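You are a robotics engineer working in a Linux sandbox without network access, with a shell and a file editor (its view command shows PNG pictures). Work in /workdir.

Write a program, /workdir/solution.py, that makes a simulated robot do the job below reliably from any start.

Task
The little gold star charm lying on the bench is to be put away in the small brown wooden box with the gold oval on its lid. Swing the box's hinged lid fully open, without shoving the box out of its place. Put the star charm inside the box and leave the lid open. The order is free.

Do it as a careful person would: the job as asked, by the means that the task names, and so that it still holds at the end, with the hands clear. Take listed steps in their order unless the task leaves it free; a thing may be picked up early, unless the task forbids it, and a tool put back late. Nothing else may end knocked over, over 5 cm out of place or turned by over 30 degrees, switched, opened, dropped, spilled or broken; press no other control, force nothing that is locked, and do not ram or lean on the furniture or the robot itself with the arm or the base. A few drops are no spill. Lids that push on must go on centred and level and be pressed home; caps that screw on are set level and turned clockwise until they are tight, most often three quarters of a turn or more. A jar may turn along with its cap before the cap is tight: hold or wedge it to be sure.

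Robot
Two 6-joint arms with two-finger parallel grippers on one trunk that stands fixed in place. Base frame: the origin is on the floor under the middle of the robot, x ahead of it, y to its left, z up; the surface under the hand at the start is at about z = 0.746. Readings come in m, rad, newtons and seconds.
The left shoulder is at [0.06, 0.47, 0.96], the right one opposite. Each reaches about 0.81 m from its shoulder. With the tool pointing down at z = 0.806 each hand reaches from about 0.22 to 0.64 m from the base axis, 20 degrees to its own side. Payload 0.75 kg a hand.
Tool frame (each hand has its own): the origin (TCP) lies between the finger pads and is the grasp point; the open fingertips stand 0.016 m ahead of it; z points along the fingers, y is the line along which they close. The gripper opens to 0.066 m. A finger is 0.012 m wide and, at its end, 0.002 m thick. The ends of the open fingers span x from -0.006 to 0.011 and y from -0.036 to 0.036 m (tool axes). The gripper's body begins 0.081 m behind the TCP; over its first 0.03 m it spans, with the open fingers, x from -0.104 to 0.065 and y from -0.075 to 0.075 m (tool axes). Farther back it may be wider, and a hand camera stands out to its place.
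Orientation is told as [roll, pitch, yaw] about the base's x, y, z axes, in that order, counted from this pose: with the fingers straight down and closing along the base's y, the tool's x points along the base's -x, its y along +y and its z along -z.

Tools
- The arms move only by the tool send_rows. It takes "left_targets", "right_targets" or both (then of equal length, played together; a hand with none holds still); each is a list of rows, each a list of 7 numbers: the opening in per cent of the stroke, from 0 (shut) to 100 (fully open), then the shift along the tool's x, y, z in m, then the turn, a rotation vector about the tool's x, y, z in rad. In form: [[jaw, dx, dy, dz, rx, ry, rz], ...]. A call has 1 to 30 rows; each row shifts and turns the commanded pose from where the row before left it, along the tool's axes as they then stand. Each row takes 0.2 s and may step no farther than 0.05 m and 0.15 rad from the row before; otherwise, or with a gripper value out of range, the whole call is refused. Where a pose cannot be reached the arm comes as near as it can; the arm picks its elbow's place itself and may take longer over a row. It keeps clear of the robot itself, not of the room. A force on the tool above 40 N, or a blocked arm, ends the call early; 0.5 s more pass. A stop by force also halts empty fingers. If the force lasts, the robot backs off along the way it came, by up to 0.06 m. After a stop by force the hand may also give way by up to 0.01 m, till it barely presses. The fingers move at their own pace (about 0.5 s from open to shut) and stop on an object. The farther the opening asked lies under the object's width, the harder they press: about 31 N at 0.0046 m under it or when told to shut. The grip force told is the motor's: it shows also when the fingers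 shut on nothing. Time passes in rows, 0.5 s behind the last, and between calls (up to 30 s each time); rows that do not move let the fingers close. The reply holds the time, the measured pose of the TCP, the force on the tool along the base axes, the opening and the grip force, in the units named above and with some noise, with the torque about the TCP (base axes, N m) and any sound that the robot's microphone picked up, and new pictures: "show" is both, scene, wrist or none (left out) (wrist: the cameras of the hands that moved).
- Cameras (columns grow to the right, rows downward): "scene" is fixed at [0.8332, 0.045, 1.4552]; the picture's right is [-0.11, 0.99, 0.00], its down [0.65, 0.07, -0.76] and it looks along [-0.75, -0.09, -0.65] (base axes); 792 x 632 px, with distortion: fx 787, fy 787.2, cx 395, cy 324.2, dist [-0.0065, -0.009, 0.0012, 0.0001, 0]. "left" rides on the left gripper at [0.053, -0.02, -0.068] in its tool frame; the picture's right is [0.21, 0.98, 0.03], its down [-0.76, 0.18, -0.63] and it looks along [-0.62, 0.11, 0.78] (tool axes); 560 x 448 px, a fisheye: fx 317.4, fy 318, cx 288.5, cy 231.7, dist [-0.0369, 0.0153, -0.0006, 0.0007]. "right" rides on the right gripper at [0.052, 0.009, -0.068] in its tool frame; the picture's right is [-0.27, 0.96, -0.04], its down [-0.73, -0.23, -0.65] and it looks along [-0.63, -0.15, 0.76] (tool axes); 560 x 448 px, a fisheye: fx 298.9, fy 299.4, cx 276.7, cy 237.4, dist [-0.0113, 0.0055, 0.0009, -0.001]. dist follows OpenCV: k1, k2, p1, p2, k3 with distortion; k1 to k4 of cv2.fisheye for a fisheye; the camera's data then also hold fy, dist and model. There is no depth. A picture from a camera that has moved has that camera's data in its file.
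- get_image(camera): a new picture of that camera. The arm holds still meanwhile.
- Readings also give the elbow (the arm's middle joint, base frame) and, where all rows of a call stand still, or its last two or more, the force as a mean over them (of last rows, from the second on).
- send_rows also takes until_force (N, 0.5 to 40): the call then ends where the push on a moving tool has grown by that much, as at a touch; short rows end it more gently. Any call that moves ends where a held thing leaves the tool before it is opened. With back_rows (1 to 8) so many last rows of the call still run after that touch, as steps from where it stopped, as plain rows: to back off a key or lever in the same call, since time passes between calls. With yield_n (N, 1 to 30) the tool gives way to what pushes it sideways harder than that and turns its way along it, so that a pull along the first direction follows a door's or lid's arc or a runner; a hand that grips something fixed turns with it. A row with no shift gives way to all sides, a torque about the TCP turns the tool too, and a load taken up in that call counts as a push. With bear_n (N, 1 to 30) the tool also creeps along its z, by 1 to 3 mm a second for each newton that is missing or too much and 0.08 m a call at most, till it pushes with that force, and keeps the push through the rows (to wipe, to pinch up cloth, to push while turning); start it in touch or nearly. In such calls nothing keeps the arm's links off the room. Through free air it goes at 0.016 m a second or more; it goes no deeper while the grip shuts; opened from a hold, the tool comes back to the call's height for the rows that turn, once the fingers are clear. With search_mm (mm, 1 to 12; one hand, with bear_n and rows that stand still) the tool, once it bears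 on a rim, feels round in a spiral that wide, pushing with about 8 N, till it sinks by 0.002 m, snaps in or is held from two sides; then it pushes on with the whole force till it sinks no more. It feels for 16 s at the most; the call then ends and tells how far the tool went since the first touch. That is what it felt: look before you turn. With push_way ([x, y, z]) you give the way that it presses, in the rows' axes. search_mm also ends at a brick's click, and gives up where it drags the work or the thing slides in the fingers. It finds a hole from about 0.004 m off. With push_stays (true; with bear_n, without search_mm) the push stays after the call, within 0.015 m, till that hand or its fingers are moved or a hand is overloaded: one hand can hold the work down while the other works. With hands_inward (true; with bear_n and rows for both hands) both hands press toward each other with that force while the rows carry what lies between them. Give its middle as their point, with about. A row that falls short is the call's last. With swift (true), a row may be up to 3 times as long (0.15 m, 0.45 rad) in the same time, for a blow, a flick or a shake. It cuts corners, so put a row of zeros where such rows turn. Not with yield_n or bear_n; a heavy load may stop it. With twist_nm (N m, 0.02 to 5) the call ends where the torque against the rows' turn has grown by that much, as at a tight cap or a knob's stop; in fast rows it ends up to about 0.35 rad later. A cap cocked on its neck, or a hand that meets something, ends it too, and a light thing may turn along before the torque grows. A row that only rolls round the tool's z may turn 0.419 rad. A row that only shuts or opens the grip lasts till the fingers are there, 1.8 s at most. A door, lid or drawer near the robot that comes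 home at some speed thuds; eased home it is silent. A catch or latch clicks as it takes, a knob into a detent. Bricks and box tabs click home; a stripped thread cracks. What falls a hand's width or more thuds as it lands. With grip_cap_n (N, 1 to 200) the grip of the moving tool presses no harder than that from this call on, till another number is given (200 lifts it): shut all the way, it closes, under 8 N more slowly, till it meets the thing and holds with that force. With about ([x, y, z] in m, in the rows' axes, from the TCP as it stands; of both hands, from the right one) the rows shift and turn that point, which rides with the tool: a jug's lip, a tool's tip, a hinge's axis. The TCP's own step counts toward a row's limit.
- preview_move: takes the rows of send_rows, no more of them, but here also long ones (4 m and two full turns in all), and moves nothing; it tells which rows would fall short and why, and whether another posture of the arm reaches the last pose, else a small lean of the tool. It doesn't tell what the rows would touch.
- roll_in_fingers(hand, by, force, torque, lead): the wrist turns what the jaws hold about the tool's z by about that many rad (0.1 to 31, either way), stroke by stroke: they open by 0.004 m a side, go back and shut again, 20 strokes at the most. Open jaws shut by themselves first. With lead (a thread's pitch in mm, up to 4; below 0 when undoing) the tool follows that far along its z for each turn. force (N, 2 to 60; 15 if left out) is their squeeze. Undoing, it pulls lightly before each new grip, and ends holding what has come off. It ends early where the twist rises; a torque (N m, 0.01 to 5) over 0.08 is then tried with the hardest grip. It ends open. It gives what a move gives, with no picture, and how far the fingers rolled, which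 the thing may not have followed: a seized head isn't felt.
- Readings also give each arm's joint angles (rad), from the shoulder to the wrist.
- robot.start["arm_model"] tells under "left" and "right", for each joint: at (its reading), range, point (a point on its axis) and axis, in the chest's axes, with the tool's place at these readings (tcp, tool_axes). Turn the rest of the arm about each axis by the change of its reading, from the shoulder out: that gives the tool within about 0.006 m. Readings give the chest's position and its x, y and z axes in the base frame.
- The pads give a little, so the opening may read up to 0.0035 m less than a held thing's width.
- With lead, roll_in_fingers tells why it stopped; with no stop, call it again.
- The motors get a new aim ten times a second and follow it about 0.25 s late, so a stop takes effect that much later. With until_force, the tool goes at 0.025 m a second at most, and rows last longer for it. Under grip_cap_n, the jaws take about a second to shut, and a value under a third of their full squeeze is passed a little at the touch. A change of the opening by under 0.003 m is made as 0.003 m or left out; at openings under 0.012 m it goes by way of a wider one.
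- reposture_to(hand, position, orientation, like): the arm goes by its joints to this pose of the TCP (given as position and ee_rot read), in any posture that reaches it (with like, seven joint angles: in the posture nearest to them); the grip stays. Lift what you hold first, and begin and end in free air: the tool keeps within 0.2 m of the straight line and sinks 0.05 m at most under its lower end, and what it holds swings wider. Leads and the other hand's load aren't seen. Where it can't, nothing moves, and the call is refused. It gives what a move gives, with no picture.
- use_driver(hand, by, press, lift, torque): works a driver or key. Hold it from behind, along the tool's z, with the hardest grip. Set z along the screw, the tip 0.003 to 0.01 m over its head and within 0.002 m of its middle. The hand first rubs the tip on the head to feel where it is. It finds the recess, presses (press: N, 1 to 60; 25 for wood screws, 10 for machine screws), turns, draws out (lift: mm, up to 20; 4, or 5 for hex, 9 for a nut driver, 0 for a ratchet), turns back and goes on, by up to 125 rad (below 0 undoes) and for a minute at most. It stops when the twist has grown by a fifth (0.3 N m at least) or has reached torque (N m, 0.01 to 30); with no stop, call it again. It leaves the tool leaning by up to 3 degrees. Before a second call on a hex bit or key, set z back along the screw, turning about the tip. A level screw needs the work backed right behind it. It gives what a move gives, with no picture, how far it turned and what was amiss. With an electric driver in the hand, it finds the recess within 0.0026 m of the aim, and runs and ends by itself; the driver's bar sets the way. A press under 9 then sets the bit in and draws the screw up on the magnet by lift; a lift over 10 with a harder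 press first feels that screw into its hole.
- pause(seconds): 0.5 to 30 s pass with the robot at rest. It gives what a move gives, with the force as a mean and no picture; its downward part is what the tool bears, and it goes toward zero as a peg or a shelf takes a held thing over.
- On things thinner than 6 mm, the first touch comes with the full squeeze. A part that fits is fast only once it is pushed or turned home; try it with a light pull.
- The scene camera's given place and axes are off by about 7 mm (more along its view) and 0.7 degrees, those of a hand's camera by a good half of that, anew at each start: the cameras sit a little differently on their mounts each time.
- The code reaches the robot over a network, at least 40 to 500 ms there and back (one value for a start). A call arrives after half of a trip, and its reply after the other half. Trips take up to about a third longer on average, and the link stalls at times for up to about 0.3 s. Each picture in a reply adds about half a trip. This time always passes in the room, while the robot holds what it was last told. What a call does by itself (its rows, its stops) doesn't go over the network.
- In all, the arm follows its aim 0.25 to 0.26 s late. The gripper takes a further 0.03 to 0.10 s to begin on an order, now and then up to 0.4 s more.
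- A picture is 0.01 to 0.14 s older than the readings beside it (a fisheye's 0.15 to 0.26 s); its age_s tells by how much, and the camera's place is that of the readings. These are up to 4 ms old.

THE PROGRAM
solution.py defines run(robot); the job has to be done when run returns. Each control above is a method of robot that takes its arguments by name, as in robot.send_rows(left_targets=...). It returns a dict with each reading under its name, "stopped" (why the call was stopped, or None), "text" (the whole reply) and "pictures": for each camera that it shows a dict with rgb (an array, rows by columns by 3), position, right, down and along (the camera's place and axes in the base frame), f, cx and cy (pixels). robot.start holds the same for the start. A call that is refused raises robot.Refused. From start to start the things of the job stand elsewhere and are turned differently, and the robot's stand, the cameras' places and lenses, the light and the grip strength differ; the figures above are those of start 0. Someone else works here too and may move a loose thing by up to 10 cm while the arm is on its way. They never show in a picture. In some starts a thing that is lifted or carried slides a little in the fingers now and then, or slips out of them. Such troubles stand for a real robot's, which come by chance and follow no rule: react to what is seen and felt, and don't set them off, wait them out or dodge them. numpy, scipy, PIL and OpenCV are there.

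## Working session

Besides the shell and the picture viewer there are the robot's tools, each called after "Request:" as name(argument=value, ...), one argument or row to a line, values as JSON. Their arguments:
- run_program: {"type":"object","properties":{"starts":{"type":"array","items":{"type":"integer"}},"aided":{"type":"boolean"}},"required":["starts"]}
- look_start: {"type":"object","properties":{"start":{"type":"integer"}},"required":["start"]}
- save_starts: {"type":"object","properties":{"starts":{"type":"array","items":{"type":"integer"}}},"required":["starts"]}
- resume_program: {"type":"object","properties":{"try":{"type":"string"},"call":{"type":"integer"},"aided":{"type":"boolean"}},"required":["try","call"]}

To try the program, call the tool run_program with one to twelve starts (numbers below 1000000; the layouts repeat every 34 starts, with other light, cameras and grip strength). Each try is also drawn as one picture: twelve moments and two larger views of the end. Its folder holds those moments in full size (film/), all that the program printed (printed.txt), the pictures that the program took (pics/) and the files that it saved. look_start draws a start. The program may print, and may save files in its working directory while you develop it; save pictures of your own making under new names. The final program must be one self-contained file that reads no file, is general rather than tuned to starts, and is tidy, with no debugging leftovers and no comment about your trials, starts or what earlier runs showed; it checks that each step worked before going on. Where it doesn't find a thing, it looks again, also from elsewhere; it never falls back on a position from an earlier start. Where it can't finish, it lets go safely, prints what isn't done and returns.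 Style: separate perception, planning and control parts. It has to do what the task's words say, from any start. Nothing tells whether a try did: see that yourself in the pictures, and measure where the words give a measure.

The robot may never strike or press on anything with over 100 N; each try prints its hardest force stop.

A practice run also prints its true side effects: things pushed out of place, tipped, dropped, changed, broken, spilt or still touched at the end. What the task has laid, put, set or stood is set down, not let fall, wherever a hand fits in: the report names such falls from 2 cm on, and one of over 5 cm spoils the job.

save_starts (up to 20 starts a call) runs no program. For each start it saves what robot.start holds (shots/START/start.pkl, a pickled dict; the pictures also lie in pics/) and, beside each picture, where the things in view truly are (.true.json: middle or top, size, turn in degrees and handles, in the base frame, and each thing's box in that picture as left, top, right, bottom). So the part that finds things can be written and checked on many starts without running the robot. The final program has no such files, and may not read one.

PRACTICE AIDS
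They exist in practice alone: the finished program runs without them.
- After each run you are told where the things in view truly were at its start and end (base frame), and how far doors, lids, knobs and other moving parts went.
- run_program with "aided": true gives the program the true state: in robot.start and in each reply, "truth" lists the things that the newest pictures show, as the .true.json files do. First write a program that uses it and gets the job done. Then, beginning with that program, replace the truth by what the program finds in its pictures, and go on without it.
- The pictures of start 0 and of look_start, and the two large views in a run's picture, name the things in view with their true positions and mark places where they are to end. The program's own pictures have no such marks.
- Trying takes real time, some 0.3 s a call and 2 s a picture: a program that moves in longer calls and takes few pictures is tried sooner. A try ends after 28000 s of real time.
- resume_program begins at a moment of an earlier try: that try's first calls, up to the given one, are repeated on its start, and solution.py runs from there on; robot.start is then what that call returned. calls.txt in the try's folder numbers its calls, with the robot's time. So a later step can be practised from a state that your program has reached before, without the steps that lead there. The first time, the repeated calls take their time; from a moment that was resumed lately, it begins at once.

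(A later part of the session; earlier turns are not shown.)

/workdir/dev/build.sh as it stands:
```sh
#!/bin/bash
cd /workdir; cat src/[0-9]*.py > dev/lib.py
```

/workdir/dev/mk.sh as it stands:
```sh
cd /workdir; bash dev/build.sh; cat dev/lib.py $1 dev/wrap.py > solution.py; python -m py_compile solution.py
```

```bash
cd /workdir && grep -B12 -A3 "not in sight" runs/062_start420/out.txt | grep -v limber | sed 's/ lid .* star/ star/' | cut -c1-170; for r in 062_start429 061_start429 061_start426 062_start426; do echo == $r; grep -e swing_lid -e "k held" -e plan_stroke -e sight runs/$r/out.txt | grep -v "limber\|travel" | sed 's/ star .*//' | cut -c1-200 | head -26; done
```

```text
50 l glide<swing_lid<open_lid at [393.7  67.4 926.6] miss [ 0.3  0.6 -5.4] w 36.0 F [-3.  3. -9.]  star [0.314, -0.077, 0.746] t0
   sight 51 left 0.88 [-0.3 -1.1 -0.4] [-0.1  0.2 -0.2] star [0.314, -0.077, 0.746] t0
   k locate_star 54 [316.7 -83.3 746.8] 1.30 
   k plan_grip 54 Grip(hand='left', corner=1, lean=np.float64(-0.29999999999999993), opening=0.034, skew=0.21, cant=-0.1) cpu4
55 l travel<travel<home_in at [295.5 -68.  827.7] miss [-0.2  2.8 -4.4] w 33.0 F [-5. 11.  3.]  star [0.314, -0.077, 0.746] t0
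   k refind_star 60 [316.4 -78.9 746.8] d [-0.3  4.4] 0 1.40 
61 l glide<settle<<lambda> at [312.4 -75.  774.4] miss [ 1.4  1.5 -0.7] w 33.0 F [-10.  22.   4.]  star [0.258, -0.048, 0.746] t0
   k refind_star 62 None 
   !! Setback 62 the star is not in sight
66 l travel<travel<park at [ 369.8  436.7 1042.9] miss [-0.1 -3.3  2.9] w 33.0 F [ 3. -1.  8.]  star [0.232, -0.034, 0.746] t0
   k locate_star 69 [235.4 -40.  746.8] 1.27 cpu3
   k plan_grip 69 Grip(hand='left', corner=7, lean=np.float64(-0.29999999999999993), opening=0.034, skew=-0.21, cant=0.1) cpu5
== 062_start429
   sight 6 left 0.9 [-4.7 -4.6  2.7] [-0.2  0.5 -1.7] lid 19.6 box [347.5 113.2 751.8] -18.2  lid 18.1 box [0.339, 0.115, 0.786] 72.0 t0
   k plan_stroke 6 Stroke(hand='left', camera_side=-1, slant=0, lean=np.float64(0.2), begin=np.float64(0.34236826237363743), end=np.float64(1.0438487571839834)) 
   sight 12 left 0.86 [-1.2 -0.1 -1.2] [-0.1 -0.3 -0.1] lid 20.0 box [346.  115.8 753.5] -18.5  lid 18.1 box [0.339, 0.115, 0.786] 72.0 t0
   sight 14 left 0.86 [-0.2  0.3  0.5] [ 0.  -0.1 -0.2] lid 19.8 box [345.7 116.  753.9] -18.6  lid 18.1 box [0.339, 0.115, 0.786] 72.0 t0
15 l glide<swing_lid<open_lid at [387.7 103.8 847.5] miss [ 1.   1.6 -0.2] w 36.0 F [-1.  2.  4.]  lid 18.1 box [0.339, 0.115, 0.786] 72.0 t0
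16 l set_jaws<swing_lid<open_lid at [386.9 103.5 846.5]  w 16.0 F [-6.  8.  2.]  lid 18.1 box [0.339, 0.116, 0.786] 72.0 t0
17 l glide<carry_lid<swing_lid at [348.7 114.7 898.8] miss [-2.  -1.1  4. ] w 16.0 F [  8. -15.  -4.]  lid 56.9 box [0.339, 0.12, 0.786] 73.0 t0
18 l set_jaws<swing_lid<open_lid at [348.8 114.8 899. ]  w 36.0 F [  6. -13.  -5.]  lid 56.9 box [0.339, 0.12, 0.786] 73.0 t0
19 l glide<swing_lid<open_lid at [331.5 121.7 933.9] miss [ 1.2  0.7 -0. ] w 36.0 F [  2.  -1. -10.]  lid 56.9 box [0.339, 0.12, 0.786] 73.0 t0
   sight 20 left 0.89 [-3.3  0.1  4.9] [-0.1  0.1  0.3] lid 57.8 box [341.7 120.4 763.2] -17.9  lid 56.9 box [0.339, 0.12, 0.786] 73.0 t0
   k plan_stroke 20 Stroke(hand='left', camera_side=1, slant=0, lean=np.float64(0.2), begin=np.float64(1.0093370526032408), end=np.float64(1.7453292519943295)) 
   sight 27 left 0.86 [ 3.9  3.1 -1.8] [ 0.1 -0.9  0.7] lid 58.8 box [343.  123.1 763.6] -17.5  lid 56.9 box [0.339, 0.12, 0.786] 73.0 t0
   sight 29 left 0.82 [ 0.2 -0.1  0.5] [-0.  -0.6 -0. ] lid 58.6 box [341.8 123.  763.3] -17.5  lid 56.9 box [0.339, 0.12, 0.786] 73.0 t0
30 l glide<swing_lid<open_lid at [345.8 121.3 903.3] miss [ 0.2 -0.4  0.1] w 36.0 F [ 3. -3.  5.]  lid 56.9 box [0.339, 0.12, 0.786] 73.0 t0
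31 l set_jaws<swing_lid<open_lid at [345.3 121.2 902.8]  w 15.6 F [-0.  1.  2.]  lid 56.9 box [0.339, 0.12, 0.786] 73.0 t0
32 l glide<carry_lid<swing_lid at [293.7 138.3 916.7] miss [-0.1  0.8  1.1] w 15.6 F [  7. -16.  -4.]  lid 92.5 box [0.338, 0.122, 0.786] 71.0 t0
   k held 33 0.88 guess 95.0 seen 92.9  lid 92.5 box [0.338, 0.122, 0.786] 71.0 t0
34 l glide<carry_lid<swing_lid at [284.8 142.6 916.3] miss [0.9 1.2 1. ] w 16.0 F [  6. -16.  -5.]  lid 97.3 box [0.336, 0.124, 0.786] 71.0 t0
35 l set_jaws<swing_lid<open_lid at [284.5 142.1 918.6]  w 36.0 F [  5. -14.  -3.]  lid 97.4 box [0.336, 0.124, 0.786] 71.0 t0
36 l glide<swing_lid<open_lid at [262.7 149.7 954.2] miss [-1.   1.4  2. ] w 36.0 F [  2.  -1. -10.]  lid 97.4 box [0.336, 0.124, 0.786] 71.0 t0
   sight 37 left 0.89 [-1.3  1.3  1.6] [-0.1 -1.  -1.9] lid 98.9 box [339.3 125.2 764.4] -18.8  lid 97.4 box [0.336, 0.124, 0.786] 71.0 t0
   sight 45 right 0.85 [-8.   5.   0.4] [ 2.2  3.3 -5.4] lid 97.1 box [333.7 120.8 763.3] -20.3  lid 97.4 box [0.336, 0.124, 0.786] 71.0 t0
   sight 70 right 0.77 [2.7 4.7 0.2] [ 0.5 -0.4  1. ] lid 98.1 box [335.6 124.1 762.7] -20.0  lid 97.4 box [0.336, 0.124, 0.786] 71.0 t0
   sight 72 right 0.76 [0.7 0.8 0.1] [ 0.4 -0.2  0. ] lid 98.6 box [335.6 124.  762.6] -20.0  lid 97.4 box [0.336, 0.124, 0.786] 71.0 t0
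   sight 80 right 0.85 [-3.3 -3.6  0.3] [ 0.1  0.1 -1.8] lid 96.9 box [332.8 121.3 761.9] -21.2  lid 97.5 box [0.335, 0.125, 0.786] 70.0 t0
== 061_start429
   sight 6 left 0.9 [-4.5 -4.6  2.7] [-0.2  0.5 -1.7] lid 19.7 box [347.6 113.5 751.7] -18.2  lid 18.1 box [0.339, 0.115, 0.786] 72.0 t0
   k plan_stroke 6 Stroke(hand='left', camera_side=-1, slant=0, lean=np.float64(0.2), begin=np.float64(0.3432012954118523), end=np.float64(1.044265273703091)) 
   sight 12 left 0.86 [-1.3 -0.1 -1.1] [-0.1 -0.3 -0.1] lid 20.0 box [345.9 115.9 753.4] -18.5  lid 18.1 box [0.339, 0.115, 0.786] 72.0 t0
   sight 14 left 0.86 [-0.3  0.1  0.7] [ 0.  -0.1 -0.1] lid 19.7 box [345.5 116.1 753.9] -18.6  lid 18.1 box [0.339, 0.115, 0.786] 72.0 t0
15 l glide<swing_lid<open_lid at [386.9 102.  848.4] miss [ 0.3 -0.3  0.9] w 36.0 F [ 2. -1.  5.]  lid 18.1 box [0.339, 0.115, 0.786] 72.0 t0
16 l set_jaws<swing_lid<open_lid at [386.1 102.5 846.8]  w 16.0 F [-6.  8.  2.]  lid 18.1 box [0.339, 0.115, 0.786] 72.0 t0
17 l glide<carry_lid<swing_lid at [349.  113.4 898.6] miss [-0.5 -1.4  3.6] w 16.0 F [  8. -16.  -3.]  lid 56.4 box [0.339, 0.119, 0.786] 73.0 t0
18 l set_jaws<swing_lid<open_lid at [349.  113.5 898.6]  w 36.0 F [  6. -10.  -4.]  lid 56.4 box [0.339, 0.119, 0.786] 73.0 t0
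19 l glide<swing_lid<open_lid at [331.8 121.3 933.6] miss [1.3 1.5 0.1] w 36.0 F [  2.  -2. -10.]  lid 56.4 box [0.339, 0.119, 0.786] 73.0 t0
   sight 20 left 0.89 [-2.9 -1.4  4.9] [-0.2  0.1  0.3] lid 57.4 box [341.7 119.3 762.9] -17.9  lid 56.4 box [0.339, 0.119, 0.786] 73.0 t0
   k plan_stroke 20 Stroke(hand='left', camera_side=1, slant=0, lean=np.float64(0.2), begin=np.float64(1.0023137510487192), end=np.float64(1.7453292519943295)) 
   sight 27 left 0.82 [ 3.   3.3 -1.2] [ 0.1 -0.8  0.9] lid 57.9 box [342.6 122.2 762.9] -17.4  lid 56.4 box [0.339, 0.119, 0.786] 73.0 t0
   sight 29 left 0.82 [ 0.4 -0.  -0.4] [-0.  -0.7  0. ] lid 57.8 box [341.5 122.1 762.1] -17.3  lid 56.4 box [0.339, 0.119, 0.786] 73.0 t0
30 l glide<swing_lid<open_lid at [347.  120.7 903.2] miss [ 0.9 -0.   1.7] w 36.0 F [ 3. -2.  6.]  lid 56.4 box [0.339, 0.119, 0.786] 73.0 t0
31 l set_jaws<swing_lid<open_lid at [344.9 120.6 901.3]  w 15.6 F [-8. 10. -0.]  lid 56.4 box [0.339, 0.119, 0.786] 73.0 t0
32 l glide<carry_lid<swing_lid at [292.8 137.6 915.2] miss [0.3 0.7 1.2] w 15.6 F [  7. -16.  -4.]  lid 92.3 box [0.338, 0.121, 0.786] 71.0 t0
   k held 33 0.88 guess 95.0 seen 92.7  lid 92.3 box [0.338, 0.121, 0.786] 71.0 t0
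34 l glide<carry_lid<swing_lid at [283.2 142.4 914.5] miss [0.5 1.6 1. ] w 16.0 F [  6. -14.  -6.]  lid 97.5 box [0.336, 0.123, 0.786] 71.0 t0
35 l set_jaws<swing_lid<open_lid at [283.2 141.3 917.4]  w 35.7 F [  4. -15.  -3.]  lid 97.5 box [0.336, 0.123, 0.786] 71.0 t0
36 l glide<swing_lid<open_lid at [261.  150.3 952.6] miss [-1.2  2.4  1.8] w 35.7 F [  2.  -1. -10.]  lid 97.5 box [0.336, 0.123, 0.786] 71.0 t0
   sight 37 left 0.88 [-1.5  1.1  1.6] [-0.2 -0.8 -2. ] lid 99.2 box [339.3 124.4 763.4] -18.7  lid 97.5 box [0.336, 0.123, 0.786] 71.0 t0
   sight 45 right 0.86 [-7.7  4.3  1.2] [ 2.2  3.3 -5.2] lid 97.3 box [333.8 120.1 762.5] -20.1  lid 97.5 box [0.336, 0.123, 0.786] 71.0 t0
   sight 77 right 0.77 [3.3 4.  0.7] [ 0.2 -0.5 -0.2] lid 98.1 box [335.9 123.6 761.8] -20.6  lid 97.5 box [0.336, 0.123, 0.786] 71.0 t0
   sight 79 right 0.79 [ 0.2  0.  -1.2] [-0.2 -0.2  0. ] lid 98.7 box [335.9 123.9 761.7] -20.7  lid 97.5 box [0.336, 0.123, 0.786] 71.0 t0
   sight 86 right 0.85 [-3.9 -3.3  1.7] [0.2 0.  0.4] lid 98.9 box [332.4 121.1 761.1] -20.7  lid 100.0 box [0.336, 0.123, 0.786] 71.0 t0
== 061_start426
   sight 6 left 0.92 [ 2.4 -3.3  2.5] [ 0.6 -0.7 -0. ] lid 10.0 box [302.7  12.3 751.5] 1.6  lid 9.3 box [0.3, 0.012, 0.786] 91.0 t0
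   k plan_stroke 6 Stroke(hand='left', camera_side=1, slant=-0.15, lean=np.float64(0.2), begin=np.float64(0.1742013804438205), end=np.float64(0.959765316219075)) 
   sight 13 left 0.82 [-4.1 -0.5 -0.5] [ 0.6 -0.1 -0.2] lid 10.2 box [300.4  12.3 752.9] 1.2  lid 9.3 box [0.3, 0.012, 0.786] 91.0 t0
   sight 15 left 0.83 [-1.1 -0.4  0.2] [ 0.4 -0.   0.5] lid 10.3 box [299.5  11.2 753.1] 1.5  lid 9.3 box [0.3, 0.012, 0.786] 91.0 t0
16 l glide<swing_lid<open_lid at [348.1  12.9 832.4] miss [1.1 0.9 0. ] w 35.9 F [0. 1. 5.]  lid 9.3 box [0.3, 0.012, 0.786] 91.0 t0
17 l set_jaws<swing_lid<open_lid at [347.6  12.4 831.5]  w 16.0 F [-0.  1.  3.]  lid 9.1 box [0.3, 0.012, 0.786] 92.0 t0
18 l glide<carry_lid<swing_lid at [311.9  10.4 894.2] miss [ 0.6 -1.1  3.2] w 16.4 F [  5. -18.  -5.]  lid 54.5 box [0.3, 0.014, 0.786] 93.0 t0
19 l set_jaws<swing_lid<open_lid at [311.6  12.5 894. ]  w 36.3 F [  7. -18.  -3.]  lid 54.5 box [0.3, 0.014, 0.786] 93.0 t0
20 l glide<swing_lid<open_lid at [289.6  19.3 927.3] miss [0.2 1.5 0.5] w 36.3 F [  5. -16.  -4.]  lid 54.5 box [0.3, 0.014, 0.786] 93.0 t0
   sight 21 left 0.85 [ 2.3 -1.2  5.1] [-0.1 -0.2  1.2] lid 55.7 box [298.6  13.4 754.4] 2.3  lid 54.5 box [0.3, 0.014, 0.786] 93.0 t0
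   k plan_stroke 21 Stroke(hand='left', camera_side=1, slant=0, lean=np.float64(0.07500000000000001), begin=np.float64(0.9722328367465634), end=np.float64(1.7453292519943295)) 
   sight 27 left 0.85 [ 1.1  1.4 -1.5] [ 0.2 -0.1  1. ] lid 55.1 box [299.6  14.7 755.3] 2.9  lid 54.5 box [0.3, 0.014, 0.786] 93.0 t0
   sight 29 left 0.81 [-0.6  0.1  0.1] [ 0.1 -0.   0.4] lid 54.8 box [299.1  14.7 755.3] 3.2  lid 54.5 box [0.3, 0.014, 0.786] 93.0 t0
30 l glide<swing_lid<open_lid at [309.2  15.1 891.6] miss [ 0.8 -0.1 -0.6] w 36.3 F [ 3. -3.  5.]  lid 54.5 box [0.3, 0.014, 0.786] 93.0 t0
31 l set_jaws<swing_lid<open_lid at [310.3  16.5 889.7]  w 16.0 F [-0.  3.  4.]  lid 52.9 box [0.3, 0.015, 0.786] 93.0 t0
32 l glide<carry_lid<swing_lid at [252.1  13.6 908.3] miss [-0.2  0.3  0.5] w 15.6 F [ 1. -0.  4.]  lid 93.0 box [0.299, 0.016, 0.786] 93.0 t0
   k held 33 0.86 guess 95.0 seen 95.7  lid 93.0 box [0.299, 0.016, 0.786] 93.0 t0
34 l glide<carry_lid<swing_lid at [245.8  13.5 908. ] miss [-0.4  0.2  0.2] w 15.6 F [ 1. -2.  4.]  lid 97.2 box [0.299, 0.016, 0.786] 93.0 t0
35 l set_jaws<swing_lid<open_lid at [245.8  13.7 907.8]  w 35.9 F [ 2. -3.  4.]  lid 97.2 box [0.299, 0.016, 0.786] 93.0 t0
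36 l glide<swing_lid<open_lid at [220.5  13.  941.1] miss [-0.1  0.8  2.4] w 35.9 F [ 2. -1. -9.]  lid 97.2 box [0.299, 0.016, 0.786] 93.0 t0
   sight 37 left 0.9 [0.3 0.4 0.1] [-0.2 -0.2 -0.9] lid 97.6 box [299.4  15.6 755.3] 2.5  lid 97.2 box [0.299, 0.016, 0.786] 93.0 t0
   sight 44 right 0.81 [-1.5 -2.2 -4.1] [ 0.2  0.5 -2.2] lid 98.6 box [296.4  13.7 754.4] 1.9  lid 97.2 box [0.299, 0.016, 0.786] 93.0 t0
   sight 67 right 0.79 [-0.3  5.7  3.8] [ 0.1 -0.1 -0. ] lid 98.5 box [298.8  19.9 753.9] 1.0  lid 97.2 box [0.299, 0.016, 0.786] 93.0 t0
   sight 69 right 0.8 [ 0.2 -0.4  0.6] [-0.2 -0.   0.7] lid 98.6 box [299.2  19.6 754. ] 1.6  lid 97.2 box [0.299, 0.016, 0.786] 93.0 t0
   sight 76 right 0.8 [-0.2 -1.9  3.1] [ 0.1  0.1 -0.1] lid 97.8 box [298.2  16.3 754.5] 1.9  lid 97.4 box [0.299, 0.016, 0.786] 93.0 t0
== 062_start426
   sight 6 left 0.92 [ 2.4 -3.1  2.2] [ 0.7 -0.8 -0.1] lid 10.0 box [302.3  12.3 751.3] 1.6  lid 9.3 box [0.3, 0.012, 0.786] 91.0 t0
   k plan_stroke 6 Stroke(hand='left', camera_side=1, slant=-0.15, lean=np.float64(0.2), begin=np.float64(0.1748510436077143), end=np.float64(0.9600901478010219)) 
   sight 13 left 0.84 [-3.9 -0.8 -0.1] [ 0.6 -0.  -0.1] lid 10.2 box [300.5  11.7 752.2] 1.2  lid 9.3 box [0.3, 0.012, 0.786] 91.0 t0
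   sight 15 left 0.82 [-1.  -0.1  0.4] [ 0.4 -0.1  0.2] lid 10.4 box [299.7  10.8 752.5] 1.4  lid 9.3 box [0.3, 0.012, 0.786] 91.0 t0
16 l glide<swing_lid<open_lid at [348.5  12.4 831.4] miss [ 1.2  0.9 -0.5] w 35.9 F [-1.  2.  5.]  lid 9.3 box [0.3, 0.012, 0.786] 91.0 t0
17 l set_jaws<swing_lid<open_lid at [347.6  11.8 831.3]  w 16.0 F [-3.  6.  2.]  lid 9.0 box [0.3, 0.012, 0.786] 91.0 t0
18 l glide<carry_lid<swing_lid at [312.7   9.9 892.7] miss [ 1.4 -1.   2.1] w 16.4 F [  7. -17.  -5.]  lid 53.5 box [0.3, 0.014, 0.786] 93.0 t0
19 l set_jaws<swing_lid<open_lid at [312.9  11.8 893.2]  w 36.3 F [  5. -18.  -4.]  lid 53.6 box [0.3, 0.014, 0.786] 93.0 t0
20 l glide<swing_lid<open_lid at [290.9  17.8 927. ] miss [0.3 0.9 1. ] w 36.3 F [  6. -16.  -4.]  lid 53.6 box [0.3, 0.014, 0.786] 93.0 t0
   sight 21 left 0.86 [ 1.5 -1.8  3.9] [-0.2 -0.1  1.1] lid 54.6 box [298.8  12.  753.3] 2.1  lid 53.6 box [0.3, 0.014, 0.786] 93.0 t0
   k plan_stroke 21 Stroke(hand='left', camera_side=1, slant=0, lean=np.float64(0.07500000000000001), begin=np.float64(0.9536874723216494), end=np.float64(1.7453292519943295)) 
   sight 27 left 0.86 [ 1.4  1.6 -1.1] [0. 0. 1.] lid 54.1 box [300.1  13.9 754.3] 2.8  lid 53.6 box [0.3, 0.014, 0.786] 93.0 t0
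   sight 29 left 0.84 [-0.4  0.2  0. ] [ 0.1 -0.1  0.3] lid 54.0 box [299.6  13.8 754.3] 3.0  lid 53.6 box [0.3, 0.014, 0.786] 93.0 t0
30 l glide<swing_lid<open_lid at [309.3  13.5 890.6] miss [-0.7 -0.9  0.2] w 36.3 F [ 3. -4.  6.]  lid 53.4 box [0.3, 0.014, 0.786] 93.0 t0
31 l set_jaws<swing_lid<open_lid at [311.9  15.1 888. ]  w 15.6 F [ 4. -1.  4.]  lid 50.0 box [0.299, 0.014, 0.786] 93.0 t0
32 l glide<carry_lid<swing_lid at [252.   12.1 908.3] miss [-0.7  0.   1.4] w 15.6 F [ 2. -2.  4.]  lid 91.1 box [0.299, 0.015, 0.786] 93.0 t0
   k held 33 0.87 guess 95.0 seen 92.2  lid 91.1 box [0.299, 0.015, 0.786] 93.0 t0
34 l glide<carry_lid<swing_lid at [240.9  11.6 907.1] miss [0.3 0.  0.2] w 15.6 F [1. 0. 4.]  lid 98.3 box [0.299, 0.015, 0.786] 92.0 t0
35 l set_jaws<swing_lid<open_lid at [241.3  13.2 907.3]  w 35.5 F [-0.  3.  5.]  lid 97.9 box [0.298, 0.014, 0.786] 93.0 t0
36 l glide<swing_lid<open_lid at [213.   13.3 936.6] miss [0.1 1.6 1.1] w 35.9 F [ 2. -1. -8.]  lid 98.0 box [0.298, 0.014, 0.786] 93.0 t0
   sight 37 left 0.9 [-0.7 -1.7 -0. ] [-0.2 -0.2 -0.3] lid 98.5 box [299.   13.4 754.2] 2.8  lid 98.0 box [0.298, 0.014, 0.786] 93.0 t0
   sight 44 right 0.84 [-2.2  0.7  2.7] [ 0.2  0.4 -1.9] lid 97.6 box [297.6  12.8 754.4] 2.3  lid 98.0 box [0.298, 0.014, 0.786] 93.0 t0
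   sight 69 right 0.83 [ 0.4  2.7 -1.6] [ 0.1  0.1 -0. ] lid 97.8 box [298.   14.5 753.9] 2.4  lid 98.0 box [0.298, 0.014, 0.786] 93.0 t0
   sight 71 right 0.82 [-0.8  0.9 -0.1] [ 0.3 -0.  -0.4] lid 98.0 box [297.   14.8 753.8] 2.1  lid 98.0 box [0.298, 0.014, 0.786] 93.0 t0
   sight 78 right 0.81 [-0.1 -3.6  0.9] [-0.1  0.   0.4] lid 97.6 box [297.   11.8 753.5] 2.6  lid 98.0 box [0.298, 0.014, 0.786] 93.0 t0
```

```bash
cd /workdir && sed -n 140,205p src/21_plan.py
```

```text
class Stroke:
    """A pinch on the tab's two sides, with which the hand turns along with the lid for a stretch."""
    hand: str
    camera_side: int  # 1: the camera is on the box's front side
    slant: float      # the hand's lean along the hinge ...
    lean: float       # ... and toward the box's front, as it takes the tab
    begin: float      # the lid's angles
    end: float

    def pose(self, box, angle):
        """The hand's pose at this angle of the lid."""
        axes = turn([0, self.begin - angle, 0]) @ turn([self.slant, 0, 0]) @ turn([0, self.lean, 0])
        axes = box.pose.axes @ axes @ tool_axes([self.camera_side, 0, 0], -UP)
        return Pose(replace(box, angle=angle).lid.to_world(PINCH) + axes @ [0.001 * self.camera_side, 0, 0.003], axes)

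    def awkwardness(self):
        """Slanted jaws hold worse, and fingers square to the lid may graze its front edge."""
        return 25 * self.slant ** 2 + 12 * max(0.0, 0.5 - self.lean - self.begin) ** 2 + 0.5 * (self.camera_side < 0)


def strokes(hands, begin, ends):
    leans = [lean for lean in np.arange(-0.3, 1.06, 0.125) if 0.15 < lean + begin < 2.2]
    for hand, side, slant, lean, end in itertools.product(hands, (1, -1), (0, -0.15, 0.15, -0.3, 0.3), leans, ends):
        yield Stroke(hand, side, slant, lean, begin, end)


def plan_stroke(models, box, poses):
    """The next stroke toward the lid's stop: a long one, by a hand that has little to turn from its pose."""
    way = FULLY_OPEN - box.angle

    def stages(stroke):
        on_arc = [stroke.pose(box, angle) for angle in np.linspace(stroke.begin, stroke.end, 4)]
        return on_arc + [backed_off(on_arc[0], APPROACH), backed_off(on_arc[-1], APPROACH)]

    def effort(stroke):
        to_turn = np.linalg.norm(rotvec_of(poses[stroke.hand].axes.T @ stroke.pose(box, box.angle).axes))
        return (max(models[stroke.hand].strain(pose) + lean_of(pose) ** 2 for pose in stages(stroke))
                + stroke.awkwardness() + 0.7 * way / (stroke.end - stroke.begin) + 0.1 * to_turn)

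    def tightness(stroke):
        return max(cramping(models[stroke.hand], pose, TAB_OPENING, box) for pose in stages(stroke))

    return cheapest(strokes(models, box.angle, box.angle + way / np.array([1, 2, 3, 5])), effort, tightness)[0]


@dataclass(frozen=True)
class Straddle:
    """A wide grip with one finger on the tab and the other's tip on a side wall of the box.

    Twisting it lifts the lid out of its catch, with no pull on the box. The fingers' ends are too close
    together for it, so they reach well below the tab, which thus meets a wider gap.
    """
    hand: str
    camera_side: int
    wall: int    # the side of the box, along its y
    lean: float  # of the fingers' rear edges, toward the box's front

    def pose(self, box, entered=1.0, aside=0.0, up=0.0):
        """The hand's pose in the grip; or swung in only by a share, with the wall's finger aside and up from there."""
        rear = 2 if self.camera_side > 0 else 1
        stand_off = 0.0079 + max(-0.028 * self.lean, 0.006 * self.lean)  # keeps the tab's finger off the box's front
        swing, upright_edge = entered * stand_off / STROKE - 0.01, np.arctan(abs(FINGER_FLARE[rear, 0])) + 0.02
        axes = Rotation.from_euler("ZXY", [self.wall * swing, self.wall * (0.09 - 2 * up), upright_edge]).as_matrix()
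        axes = turn([0, self.lean, 0]) @ axes @ tool_axes([self.camera_side, 0, 0], -UP)
        corner = finger_section(STROKE, -self.wall * self.camera_side, 0)[rear] - FINGERTIP
        out = (1 - entered) * stand_off + 0.0036 * (1 - entered) ** 2
```

```bash
cd /workdir && bash dev/mk.sh && tail -5 solution.py | head -3; grep -c _eff solution.py
```

```text
    t=time.process_time()
    try: real_run(Spy(robot))
    except Exception: say(traceback.format_exc());print('EXC')
0
```

Request:
run_program(
  starts=[421,431,432,433,434,435,436,437,438,439,440,441],
  aided=true,
)

```text
start 421: the program ran to its end; ended at 160 s after 74 calls; force stops 0; side effects: none; picture: runs/063_start421/film.png
truly, at the start (base frame, m): music box lid middle [0.387, -0.029, 0.822], turned to 6.8 degrees (shut 0.0, open 100.0); star charm middle [0.265, -0.168, 0.752], turned 116.0 degrees; music box middle [0.387, -0.029, 0.78], turned 52.0 degrees; brush washer key middle [0.461, -0.176, 0.777], slid to -0.0 (shut 0.0, open 0.002); brush washer mat middle [0.528, -0.188, 0.782], turned to -0.0 degrees (shut 0.0, open 360.0); brush washer middle [0.514, -0.186, 0.787], turned -100.0 degrees; music box crank middle [0.446, -0.054, 0.779], turned to 0.5 degrees (shut 0.0, open 360.0); water jug middle [0.548, -0.318, 0.811], turned -163.0 degrees; make-up brush middle [0.524, -0.094, 0.759], turned -13.0 degrees; nail drill bit middle [0.442, 0.194, 0.76], turned to 0.0 degrees (shut 0.0, open 360.0); make-up brush middle [0.557, -0.067, 0.759], turned -5.0 degrees; tin of wax middle [0.56, -0.424, 0.766], turned -95.0 degrees; wax warmer dial middle [0.656, -0.297, 0.788], turned to 0.0 degrees (shut 0.0, open 120.0); make-up brush middle [0.56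, -0.037, 0.759], turned -5.0 degrees; bag sealer arm middle [0.36, -0.573, 0.815], turned to -0.0 degrees (shut 0.0, open 18.0); nail drill switch middle [0.482, 0.277, 0.778], slid to 0.0 (shut 0.0, open 0.008)
truly, at the end (base frame, m): music box lid middle [0.34, 0.005, 0.854], turned to 100.0 degrees (shut 0.0, open 100.0); star charm middle [0.355, -0.038, 0.78], turned -173.0 degrees; music box middle [0.383, -0.028, 0.78], turned 53.0 degrees; bag sealer arm middle [0.36, -0.573, 0.815], turned to -0.0 degrees (shut 0.0, open 18.0); gel brush middle [0.613, 0.428, 0.828], turned -95.0 degrees; gel brush middle [0.611, 0.402, 0.828], turned -95.0 degrees; packing board middle [0.282, -0.564, 0.761], turned -95.0 degrees; nail drill switch middle [0.482, 0.277, 0.778], slid to 0.0 (shut 0.0, open 0.008); bag sealer middle [0.358, -0.591, 0.775], turned -95.0 degrees; loose nail tip middle [0.524, 0.403, 0.751], turned 30.0 degrees; water jug middle [0.548, -0.318, 0.811], turned -163.0 degrees; emery board middle [0.532, 0.504, 0.751], turned 88.0 degrees; nail drill middle [0.48, 0.274, 0.761], turned -116.0 degrees; tin of wax middle [0.56, -0.424, 0.766], turned -95.0 degrees; tin of wax middle [0.553, -0.498, 0.766], turned -95.0 degrees; loose nail tip middle [0.557, 0.39, 0.751], turned -75.0 degrees
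truly, parts that move: music box lid turns from 0 (shut) to 100 (open) degrees: 6.8 at the start, 6.7 to 100 on the way, 100 at the end; brush washer key slides from 0 (shut) to 2 (open) mm: -0 at the start, -0 to -0 on the way, -0 at the end; brush washer mat turns from 0 (shut) to 360 (open) degrees: -0 at the start, -0 to -0 on the way, -0 at the end; music box crank turns from 0 (shut) to 360 (open) degrees: 0.5 at the start, 0.5 to 1.5 on the way, 1.5 at the end; nail drill bit turns from 0 (shut) to 360 (open) degrees: 0 at the start, 0 to 0 on the way, 0 at the end; wax warmer dial turns from 0 (shut) to 120 (open) degrees: 0 at the start, 0 to 0 on the way, 0 at the end; bag sealer arm turns from 0 (shut) to 18 (open) degrees: -0 at the start, -0 to -0 on the way, -0 at the end; nail drill switch slides from 0 (shut) to 8 (open) mm: 0 at the start, 0 to 0 on the way, 0 at the end
The lid is open and the star lies in the box.

start 431: the program ran to its end; ended at 279 s after 148 calls; force stops 0; side effects: none; picture: runs/063_start431/film.png
truly, at the start (base frame, m): music box lid middle [0.274, 0.056, 0.817], turned to -0.0 degrees (shut 0.0, open 100.0); star charm middle [0.412, -0.101, 0.752], turned 4.0 degrees; music box middle [0.274, 0.056, 0.78], turned -178.0 degrees; brush washer key middle [0.457, -0.165, 0.777], slid to -0.0 (shut 0.0, open 0.002); brush washer mat middle [0.517, -0.135, 0.783], turned to -0.0 degrees (shut 0.0, open 360.0); brush washer middle [0.505, -0.141, 0.788], turned -63.0 degrees; nail drill switch middle [0.458, 0.284, 0.779], slid to 0.0 (shut 0.0, open 0.008); music box crank middle [0.255, 0.117, 0.779], turned to 0.5 degrees (shut 0.0, open 360.0); nail drill bit middle [0.448, 0.192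, 0.76], turned to 0.0 degrees (shut 0.0, open 360.0); nail drill middle [0.458, 0.28, 0.762], turned -96.0 degrees; water jug middle [0.527, -0.29, 0.812], turned -107.0 degrees; nail polish cap middle [0.557, 0.295, 0.804], turned -20.0 degrees; make-up brush middle [0.481, 0.022, 0.759], turned 8.0 degrees; ring middle [0.517, 0.177, 0.756], turned -87.0 degrees; felt cleaning pad middle [0.531, 0.239, 0.762]; make-up brush middle [0.545, -0.052, 0.759], turned -11.0 degrees
truly, at the end (base frame, m): music box lid middle [0.279, -0.005, 0.855], turned to 99.8 degrees (shut 0.0, open 100.0); star charm middle [0.253, 0.04, 0.78], turned 170.0 degrees; music box middle [0.277, 0.049, 0.78], turned -178.0 degrees; bag sealer arm middle [0.405, -0.539, 0.816], turned to -0.0 degrees (shut 0.0, open 18.0); packing board middle [0.327, -0.54, 0.761], turned -87.0 degrees; bag sealer middle [0.406, -0.557, 0.775], turned -88.0 degrees; water jug middle [0.527, -0.29, 0.812], turned -107.0 degrees; nail drill middle [0.458, 0.28, 0.762], turned -96.0 degrees; tin of wax middle [0.586, -0.439, 0.766], turned -87.0 degrees; tin of wax middle [0.582, -0.364, 0.766], turned -87.0 degrees; lash comb middle [0.538, -0.596, 0.756], turned -87.0 degrees; cuticle pusher middle [0.568, -0.595, 0.757], turned -87.0 degrees; brush washer key middle [0.457, -0.165, 0.777], slid to -0.0 (shut 0.0, open 0.002); felt cleaning pad middle [0.531, 0.239, 0.762]; nail drill bit middle [0.448, 0.192, 0.76], turned to 0.0 degrees (shut 0.0, open 360.0); steel tool tray middle [0.568, -0.595, 0.755], turned -87.0 degrees
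truly, parts that move: music box lid turns from 0 (shut) to 100 (open) degrees: -0 at the start, -0 to 99.8 on the way, 99.8 at the end; brush washer key slides from 0 (shut) to 2 (open) mm: -0 at the start, -0 to -0 on the way, -0 at the end; brush washer mat turns from 0 (shut) to 360 (open) degrees: -0 at the start, -0 to -0 on the way, -0 at the end; nail drill switch slides from 0 (shut) to 8 (open) mm: 0 at the start, 0 to 0 on the way, 0 at the end; music box crank turns from 0 (shut) to 360 (open) degrees: 0.5 at the start, 0.5 to 17.5 on the way, 17.5 at the end; nail drill bit turns from 0 (shut) to 360 (open) degrees: 0 at the start, 0 to 0 on the way, 0 at the end; bag sealer arm turns from 0 (shut) to 18 (open) degrees: -0 at the start, -0 to -0 on the way, -0 at the end; music box swan turns from 0 (shut) to 360 (open) degrees: 0 at the start, 0 to 63.8 on the way, 63.8 at the end
The lid is open and the star lies in the box.

start 432: the program ran to its end; ended at 63 s after 21 calls; force stops 0; side effects: none; picture: runs/063_start432/film.png
truly, at the start (base frame, m): music box lid middle [0.356, 0.276, 0.815], turned to 5.3 degrees (shut 0.0, open 100.0); star charm middle [0.377, -0.141, 0.746], turned -159.0 degrees; music box middle [0.356, 0.276, 0.774], turned -17.0 degrees; music box crank middle [0.353, 0.212, 0.773], turned to 0.5 degrees (shut 0.0, open 360.0); nail drill switch middle [0.478, 0.284, 0.773], slid to 0.0 (shut 0.0, open 0.008); gel brush middle [0.565, 0.439, 0.823], turned -90.0 degrees; nail polish cap middle [0.549, 0.358, 0.798], turned -126.0 degrees; gel brush middle [0.565, 0.466, 0.823], turned -90.0 degrees; loose nail tip middle [0.467, 0.448, 0.745], turned 46.0 degrees; nail drill middle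 [0.478, 0.281, 0.756], turned -90.0 degrees; brush washer key middle [0.482, -0.162, 0.771], slid to -0.0 (shut 0.0, open 0.002); bangle middle [0.531, 0.087, 0.751], turned -93.0 degrees; nail drill bit middle [0.478, 0.192, 0.754], turned to 0.0 degrees (shut 0.0, open 360.0); ring dish middle [0.532, 0.105, 0.749], turned -93.0 degrees; ring middle [0.518, 0.149, 0.75], turned -93.0 degrees; loose nail tip middle [0.513, 0.423, 0.745], turned -70.0 degrees
truly, at the end (base frame, m): music box lid middle [0.356, 0.276, 0.815], turned to 5.3 degrees (shut 0.0, open 100.0); star charm middle [0.377, -0.141, 0.746], turned -159.0 degrees; music box middle [0.356, 0.276, 0.774], turned -17.0 degrees; bag sealer arm middle [0.397, -0.553, 0.809], turned to -0.0 degrees (shut 0.0, open 18.0); packing board middle [0.318, -0.551, 0.793], turned -90.0 degrees; gel brush middle [0.565, 0.439, 0.823], turned -90.0 degrees; gel brush middle [0.565, 0.466, 0.823], turned -90.0 degrees; nail polish cap middle [0.549, 0.358, 0.798], turned -126.0 degrees; music box swan middle [0.356, 0.276, 0.778], turned to 0.0 degrees (shut 0.0, open 360.0); loose nail tip middle [0.467, 0.448, 0.745], turned 46.0 degrees; bag sealer middle [0.396, -0.571, 0.769], turned -91.0 degrees; gel brush pot middle [0.565, 0.452, 0.786], turned -90.0 degrees; water jug middle [0.532, -0.311, 0.806], turned -110.0 degrees; nail drill switch middle [0.478, 0.284, 0.773], slid to 0.0 (shut 0.0, open 0.008); loose nail tip middle [0.513, 0.423, 0.745], turned -70.0 degrees; emery board middle [0.477, 0.534, 0.745], turned 93.0 degrees
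truly, parts that move: music box lid turns from 0 (shut) to 100 (open) degrees: 5.3 at the start, 5.3 to 5.3 on the way, 5.3 at the end; music box crank turns from 0 (shut) to 360 (open) degrees: 0.5 at the start, 0.5 to 0.5 on the way, 0.5 at the end; nail drill switch slides from 0 (shut) to 8 (open) mm: 0 at the start, 0 to 0 on the way, 0 at the end; brush washer key slides from 0 (shut) to 2 (open) mm: -0 at the start, -0 to -0 on the way, -0 at the end; nail drill bit turns from 0 (shut) to 360 (open) degrees: 0 at the start, 0 to 0 on the way, 0 at the end; bag sealer arm turns from 0 (shut) to 18 (open) degrees: -0 at the start, -0 to -0 on the way, -0 at the end; brush washer mat turns from 0 (shut) to 360 (open) degrees: -0 at the start, -0 to -0 on the way, -0 at the end; music box swan turns from 0 (shut) to 360 (open) degrees: 0 at the start, 0 to 0 on the way, 0 at the end
Setback: the hands cannot both reach the box.
Setback: the hands cannot both reach the box.
Setback: the hands cannot both reach the box.
Setback: the hands cannot both reach the box.
Not done: the lid is not fully open and the star is not in the box.

start 433: the program ran to its end; ended at 275 s after 158 calls; force stops 0; side effects: none; picture: runs/063_start433/film.png
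truly, at the start (base frame, m): music box lid middle [0.415, 0.096, 0.812], turned to -0.0 degrees (shut 0.0, open 100.0); star charm middle [0.371, -0.12, 0.748], turned 132.0 degrees; music box middle [0.414, 0.096, 0.776], turned 83.0 degrees; music box crank middle [0.478, 0.106, 0.774], turned to 0.5 degrees (shut 0.0, open 360.0); brush washer key middle [0.585, -0.253, 0.772], slid to -0.0 (shut 0.0, open 0.002); bangle middle [0.65, 0.005, 0.753], turned -88.0 degrees; ring dish middle [0.649, 0.023, 0.75], turned -88.0 degrees; make-up brush middle [0.651, -0.077, 0.755], turned -6.0 degrees; make-up brush middle [0.653, -0.123, 0.755], turned 0.0 degrees; make-up brush middle [0.653, -0.153, 0.755], turned 0.0 degrees; brush washer mat middle [0.653, -0.253, 0.778], turned to -0.0 degrees (shut 0.0, open 360.0); brush washer middle [0.639, -0.253, 0.783], turned -90.0 degrees; nail drill switch middle [0.542, 0.228, 0.774], slid to 0.0 (shut 0.0, open 0.008); ring middle [0.667, 0.064, 0.752], turned -88.0 degrees; nail drill middle [0.544, 0.225, 0.757], turned -65.0 degrees; nail polish cap middle [0.645, 0.183, 0.8], turned -62.0 degrees
truly, at the end (base frame, m): music box lid middle [0.362, 0.103, 0.85], turned to 98.6 degrees (shut 0.0, open 100.0); star charm middle [0.414, 0.129, 0.776], turned -72.0 degrees; music box middle [0.414, 0.097, 0.776], turned 83.0 degrees; bag sealer arm middle [0.503, -0.645, 0.811], turned to -0.0 degrees (shut 0.0, open 18.0); packing board middle [0.425, -0.643, 0.756], turned -90.0 degrees; emery board middle [0.574, 0.442, 0.747], turned -87.0 degrees; water jug middle [0.636, -0.401, 0.807], turned -110.0 degrees; loose nail tip middle [0.575, 0.342, 0.747], turned 35.0 degrees; nail drill switch middle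 [0.542, 0.228, 0.774], slid to 0.0 (shut 0.0, open 0.008); emery board middle [0.608, 0.458, 0.747], turned 83.0 degrees; brush washer key middle [0.585, -0.253, 0.772], slid to -0.0 (shut 0.0, open 0.002); bag sealer middle [0.503, -0.663, 0.77], turned -90.0 degrees; nail drill middle [0.544, 0.225, 0.757], turned -65.0 degrees; loose nail tip middle [0.61, 0.332, 0.747], turned -70.0 degrees; loose nail tip middle [0.63, 0.4, 0.747], turned -35.0 degrees; gel brush pot middle [0.662, 0.362, 0.787], turned -90.0 degrees
truly, parts that move: music box lid turns from 0 (shut) to 100 (open) degrees: -0 at the start, -0 to 98.6 on the way, 98.6 at the end; music box crank turns from 0 (shut) to 360 (open) degrees: 0.5 at the start, 0.5 to 2.6 on the way, 2.6 at the end; brush washer key slides from 0 (shut) to 2 (open) mm: -0 at the start, -0 to -0 on the way, -0 at the end; brush washer mat turns from 0 (shut) to 360 (open) degrees: -0 at the start, -0 to -0 on the way, -0 at the end; nail drill switch slides from 0 (shut) to 8 (open) mm: 0 at the start, 0 to 0 on the way, 0 at the end; bag sealer arm turns from 0 (shut) to 18 (open) degrees: -0 at the start, -0 to -0 on the way, -0 at the end; nail drill bit turns from 0 (shut) to 360 (open) degrees: 0 at the start, 0 to 0 on the way, 0 at the end; music box swan turns from 0 (shut) to 360 (open) degrees: -0 at the start, -0.2 to -0 on the way, -0.2 at the end
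The lid is open and the star lies in the box.

start 434: the program ran to its end; ended at 185 s after 82 calls; force stops 0; side effects: none; picture: runs/063_start434/film.png
truly, at the start (base frame, m): music box lid middle [0.345, 0.172, 0.832], turned to 11.2 degrees (shut 0.0, open 100.0); star charm middle [0.292, -0.198, 0.759], turned 5.0 degrees; music box middle [0.344, 0.172, 0.787], turned -56.0 degrees; music box crank middle [0.302, 0.123, 0.786], turned to 0.5 degrees (shut 0.0, open 360.0); brush washer key middle [0.516, -0.196, 0.784], slid to -0.0 (shut 0.0, open 0.002); make-up brush middle [0.583, -0.035, 0.766], turned 0.0 degrees; make-up brush middle [0.583, -0.065, 0.766], turned 0.0 degrees; brush washer mat middle [0.584, -0.195, 0.789], turned to -0.0 degrees (shut 0.0, open 360.0); make-up brush middle [0.583, -0.095, 0.766], turned 0.0 degrees; brush washer middle [0.57, -0.195, 0.794], turned -90.0 degrees; bangle middle [0.592, 0.061, 0.764], turned -90.0 degrees; nail drill switch middle [0.524, 0.274, 0.786], slid to 0.0 (shut 0.0, open 0.008); ring dish middle [0.592, 0.08, 0.762], turned -90.0 degrees; ring middle [0.575, 0.124, 0.763], turned -90.0 degrees; nail drill middle [0.525, 0.271, 0.769], turned -71.0 degrees; nail polish cap middle [0.584, 0.316, 0.811], turned -44.0 degrees
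truly, at the end (base frame, m): music box lid middle [0.392, 0.2, 0.862], turned to 100.0 degrees (shut 0.0, open 100.0); star charm middle [0.381, 0.158, 0.787], turned 95.0 degrees; music box middle [0.347, 0.17, 0.787], turned -57.0 degrees; bag sealer arm middle [0.437, -0.588, 0.822], turned to -0.0 degrees (shut 0.0, open 18.0); gel brush middle [0.589, 0.433, 0.836], turned -90.0 degrees; gel brush middle [0.59, 0.406, 0.836], turned -90.0 degrees; loose nail tip middle [0.47, 0.417, 0.758], turned 77.0 degrees; packing board middle [0.359, -0.587, 0.768], turned -89.0 degrees; emery board middle [0.501, 0.5, 0.758], turned 93.0 degrees; gel brush pot middle [0.589, 0.42, 0.799], turned -90.0 degrees; water jug middle [0.569, -0.344, 0.819], turned -110.0 degrees; loose nail tip middle [0.538, 0.389, 0.758], turned -70.0 degrees; emery board middle [0.535, 0.514, 0.758], turned -97.0 degrees; bag sealer middle [0.438, -0.606, 0.782], turned -90.0 degrees; nail polish cap middle [0.584, 0.316, 0.811], turned -44.0 degrees; loose nail tip middle [0.557, 0.458, 0.758], turned -35.0 degrees
truly, parts that move: music box lid turns from 0 (shut) to 100 (open) degrees: 11.2 at the start, 11.1 to 100 on the way, 100 at the end; music box crank turns from 0 (shut) to 360 (open) degrees: 0.5 at the start, 0.5 to 1.3 on the way, 1.3 at the end; brush washer key slides from 0 (shut) to 2 (open) mm: -0 at the start, -0 to -0 on the way, -0 at the end; brush washer mat turns from 0 (shut) to 360 (open) degrees: -0 at the start, -0 to -0 on the way, -0 at the end; nail drill switch slides from 0 (shut) to 8 (open) mm: 0 at the start, 0 to 0 on the way, 0 at the end; bag sealer arm turns from 0 (shut) to 18 (open) degrees: -0 at the start, -0 to -0 on the way, -0 at the end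; nail drill bit turns from 0 (shut) to 360 (open) degrees: 0 at the start, 0 to 0 on the way, 0 at the end; music box swan turns from 0 (shut) to 360 (open) degrees: 0 at the start, -0.5 to 0 on the way, -0.5 at the end
The lid is open and the star lies in the box.

start 435: the program ran to its end; ended at 256 s after 115 calls; force stops 0; side effects: none; picture: runs/063_start435/film.png
truly, at the start (base frame, m): music box lid middle [0.276, -0.024, 0.821], turned to 10.2 degrees (shut 0.0, open 100.0); star charm middle [0.387, -0.121, 0.749], turned -124.0 degrees; music box middle [0.276, -0.023, 0.777], turned 178.0 degrees; music box crank middle [0.261, 0.04, 0.776], turned to 0.5 degrees (shut 0.0, open 360.0); nail drill bit middle [0.469, 0.117, 0.757], turned to 0.0 degrees (shut 0.0, open 360.0); nail drill switch middle [0.493, 0.206, 0.776], slid to 0.0 (shut 0.0, open 0.008); nail drill middle [0.492, 0.202, 0.759], turned -105.0 degrees; ring middle [0.539, 0.05, 0.753], turned -87.0 degrees; nail polish cap middle [0.559, 0.213, 0.801], turned -63.0 degrees; ring dish middle [0.559, 0.01, 0.752], turned -87.0 degrees; bangle middle [0.56, -0.007, 0.754], turned -87.0 degrees; ring middle [0.577, 0.051, 0.753], turned -87.0 degrees; brush washer key middle [0.45, -0.266, 0.774], slid to -0.0 (shut 0.0, open 0.002); felt cleaning pad middle [0.591, 0.11, 0.759]; nail polish bottle middle [0.559, 0.213, 0.769], turned -63.0 degrees; make-up brush middle [0.518, -0.09, 0.756], turned -19.0 degrees
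truly, at the end (base frame, m): music box lid middle [0.275, -0.076, 0.852], turned to 98.1 degrees (shut 0.0, open 100.0); star charm middle [0.244, -0.038, 0.777], turned 51.0 degrees; music box middle [0.277, -0.024, 0.777], turned 178.0 degrees; water jug middle [0.512, -0.413, 0.808], turned -116.0 degrees; bag sealer arm middle [0.356, -0.642, 0.812], turned to -0.0 degrees (shut 0.0, open 18.0); gel brush middle [0.616, 0.358, 0.826], turned -96.0 degrees; brush washer key middle [0.45, -0.266, 0.774], slid to -0.0 (shut 0.0, open 0.002); gel brush middle [0.613, 0.331, 0.826], turned -96.0 degrees; emery board middle [0.535, 0.432, 0.748], turned -93.0 degrees; tin of wax middle [0.556, -0.494, 0.763], turned -96.0 degrees; loose nail tip middle [0.526, 0.333, 0.748], turned 29.0 degrees; packing board middle [0.278, -0.632, 0.758], turned -95.0 degrees; emery board middle [0.57, 0.444, 0.748], turned -103.0 degrees; tin of wax middle [0.549, -0.569, 0.763], turned -96.0 degrees; brush washer mat middle [0.516, -0.249, 0.779], turned to -0.0 degrees (shut 0.0, open 360.0); bag sealer middle [0.354, -0.66, 0.772], turned -96.0 degrees
truly, parts that move: music box lid turns from 0 (shut) to 100 (open) degrees: 10.2 at the start, 10.2 to 98.1 on the way, 98.1 at the end; music box crank turns from 0 (shut) to 360 (open) degrees: 0.5 at the start, 0.5 to 0.8 on the way, 0.8 at the end; nail drill bit turns from 0 (shut) to 360 (open) degrees: 0 at the start, 0 to 0 on the way, 0 at the end; nail drill switch slides from 0 (shut) to 8 (open) mm: 0 at the start, 0 to 0 on the way, 0 at the end; brush washer key slides from 0 (shut) to 2 (open) mm: -0 at the start, -0 to -0 on the way, -0 at the end; brush washer mat turns from 0 (shut) to 360 (open) degrees: -0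 at the start, -0 to -0 on the way, -0 at the end; music box swan turns from 0 (shut) to 360 (open) degrees: 0 at the start, 0 to 0 on the way, -0 at the end; bag sealer arm turns from 0 (shut) to 18 (open) degrees: -0 at the start, -0 to -0 on the way, -0 at the end
Setback: the star is not in sight.
The lid is open and the star lies in the box.

start 436: the program ran to its end; ended at 211 s after 118 calls; force stops 0; side effects: none; picture: runs/063_start436/film.png
truly, at the start (base frame, m): music box lid middle [0.347, 0.179, 0.818], turned to 7.7 degrees (shut 0.0, open 100.0); star charm middle [0.405, -0.128, 0.747], turned 104.0 degrees; music box middle [0.346, 0.179, 0.775], turned -80.0 degrees; music box crank middle [0.288, 0.151, 0.774], turned to 0.5 degrees (shut 0.0, open 360.0); nail drill switch middle [0.533, 0.359, 0.774], slid to 0.0 (shut 0.0, open 0.008); gel brush middle [0.566, 0.479, 0.824], turned -88.0 degrees; loose nail tip middle [0.429, 0.463, 0.746], turned 74.0 degrees; nail drill middle [0.534, 0.355, 0.757], turned -73.0 degrees; brush washer key middle [0.513, -0.126, 0.772], slid to -0.0 (shut 0.0, open 0.002); nail polish cap middle [0.595, 0.382, 0.799], turned -85.0 degrees; gel brush middle [0.565, 0.505, 0.824], turned -88.0 degrees; nail polish cap middle [0.593, 0.418, 0.799], turned -112.0 degrees; nail polish cap middle [0.615, 0.329, 0.799], turned -46.0 degrees; loose nail tip middle [0.515, 0.46, 0.746], turned -68.0 degrees; felt cleaning pad middle [0.575, 0.257, 0.757]; ring middle [0.546, 0.201, 0.751], turned -95.0 degrees
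truly, at the end (base frame, m): music box lid middle [0.4, 0.179, 0.85], turned to 100.0 degrees (shut 0.0, open 100.0); star charm middle [0.357, 0.145, 0.775], turned 104.0 degrees; music box middle [0.347, 0.17, 0.775], turned -80.0 degrees; bag sealer arm middle [0.448, -0.521, 0.81], turned to -0.0 degrees (shut 0.0, open 18.0); gel brush middle [0.566, 0.479, 0.824], turned -88.0 degrees; gel brush middle [0.565, 0.505, 0.824], turned -88.0 degrees; packing board middle [0.37, -0.522, 0.756], turned -87.0 degrees; loose nail tip middle [0.429, 0.463, 0.746], turned 74.0 degrees; bag sealer middle [0.449, -0.539, 0.77], turned -88.0 degrees; nail drill switch middle [0.533, 0.359, 0.774], slid to 0.0 (shut 0.0, open 0.008); gel brush pot middle [0.565, 0.492, 0.787], turned -88.0 degrees; nail polish cap middle [0.593, 0.418, 0.799], turned -112.0 degrees; loose nail tip middle [0.515, 0.46, 0.746], turned -68.0 degrees; nail polish cap middle [0.595, 0.382, 0.799], turned -85.0 degrees; emery board middle [0.474, 0.569, 0.746], turned 95.0 degrees; nail drill middle [0.534, 0.355, 0.757], turned -73.0 degrees
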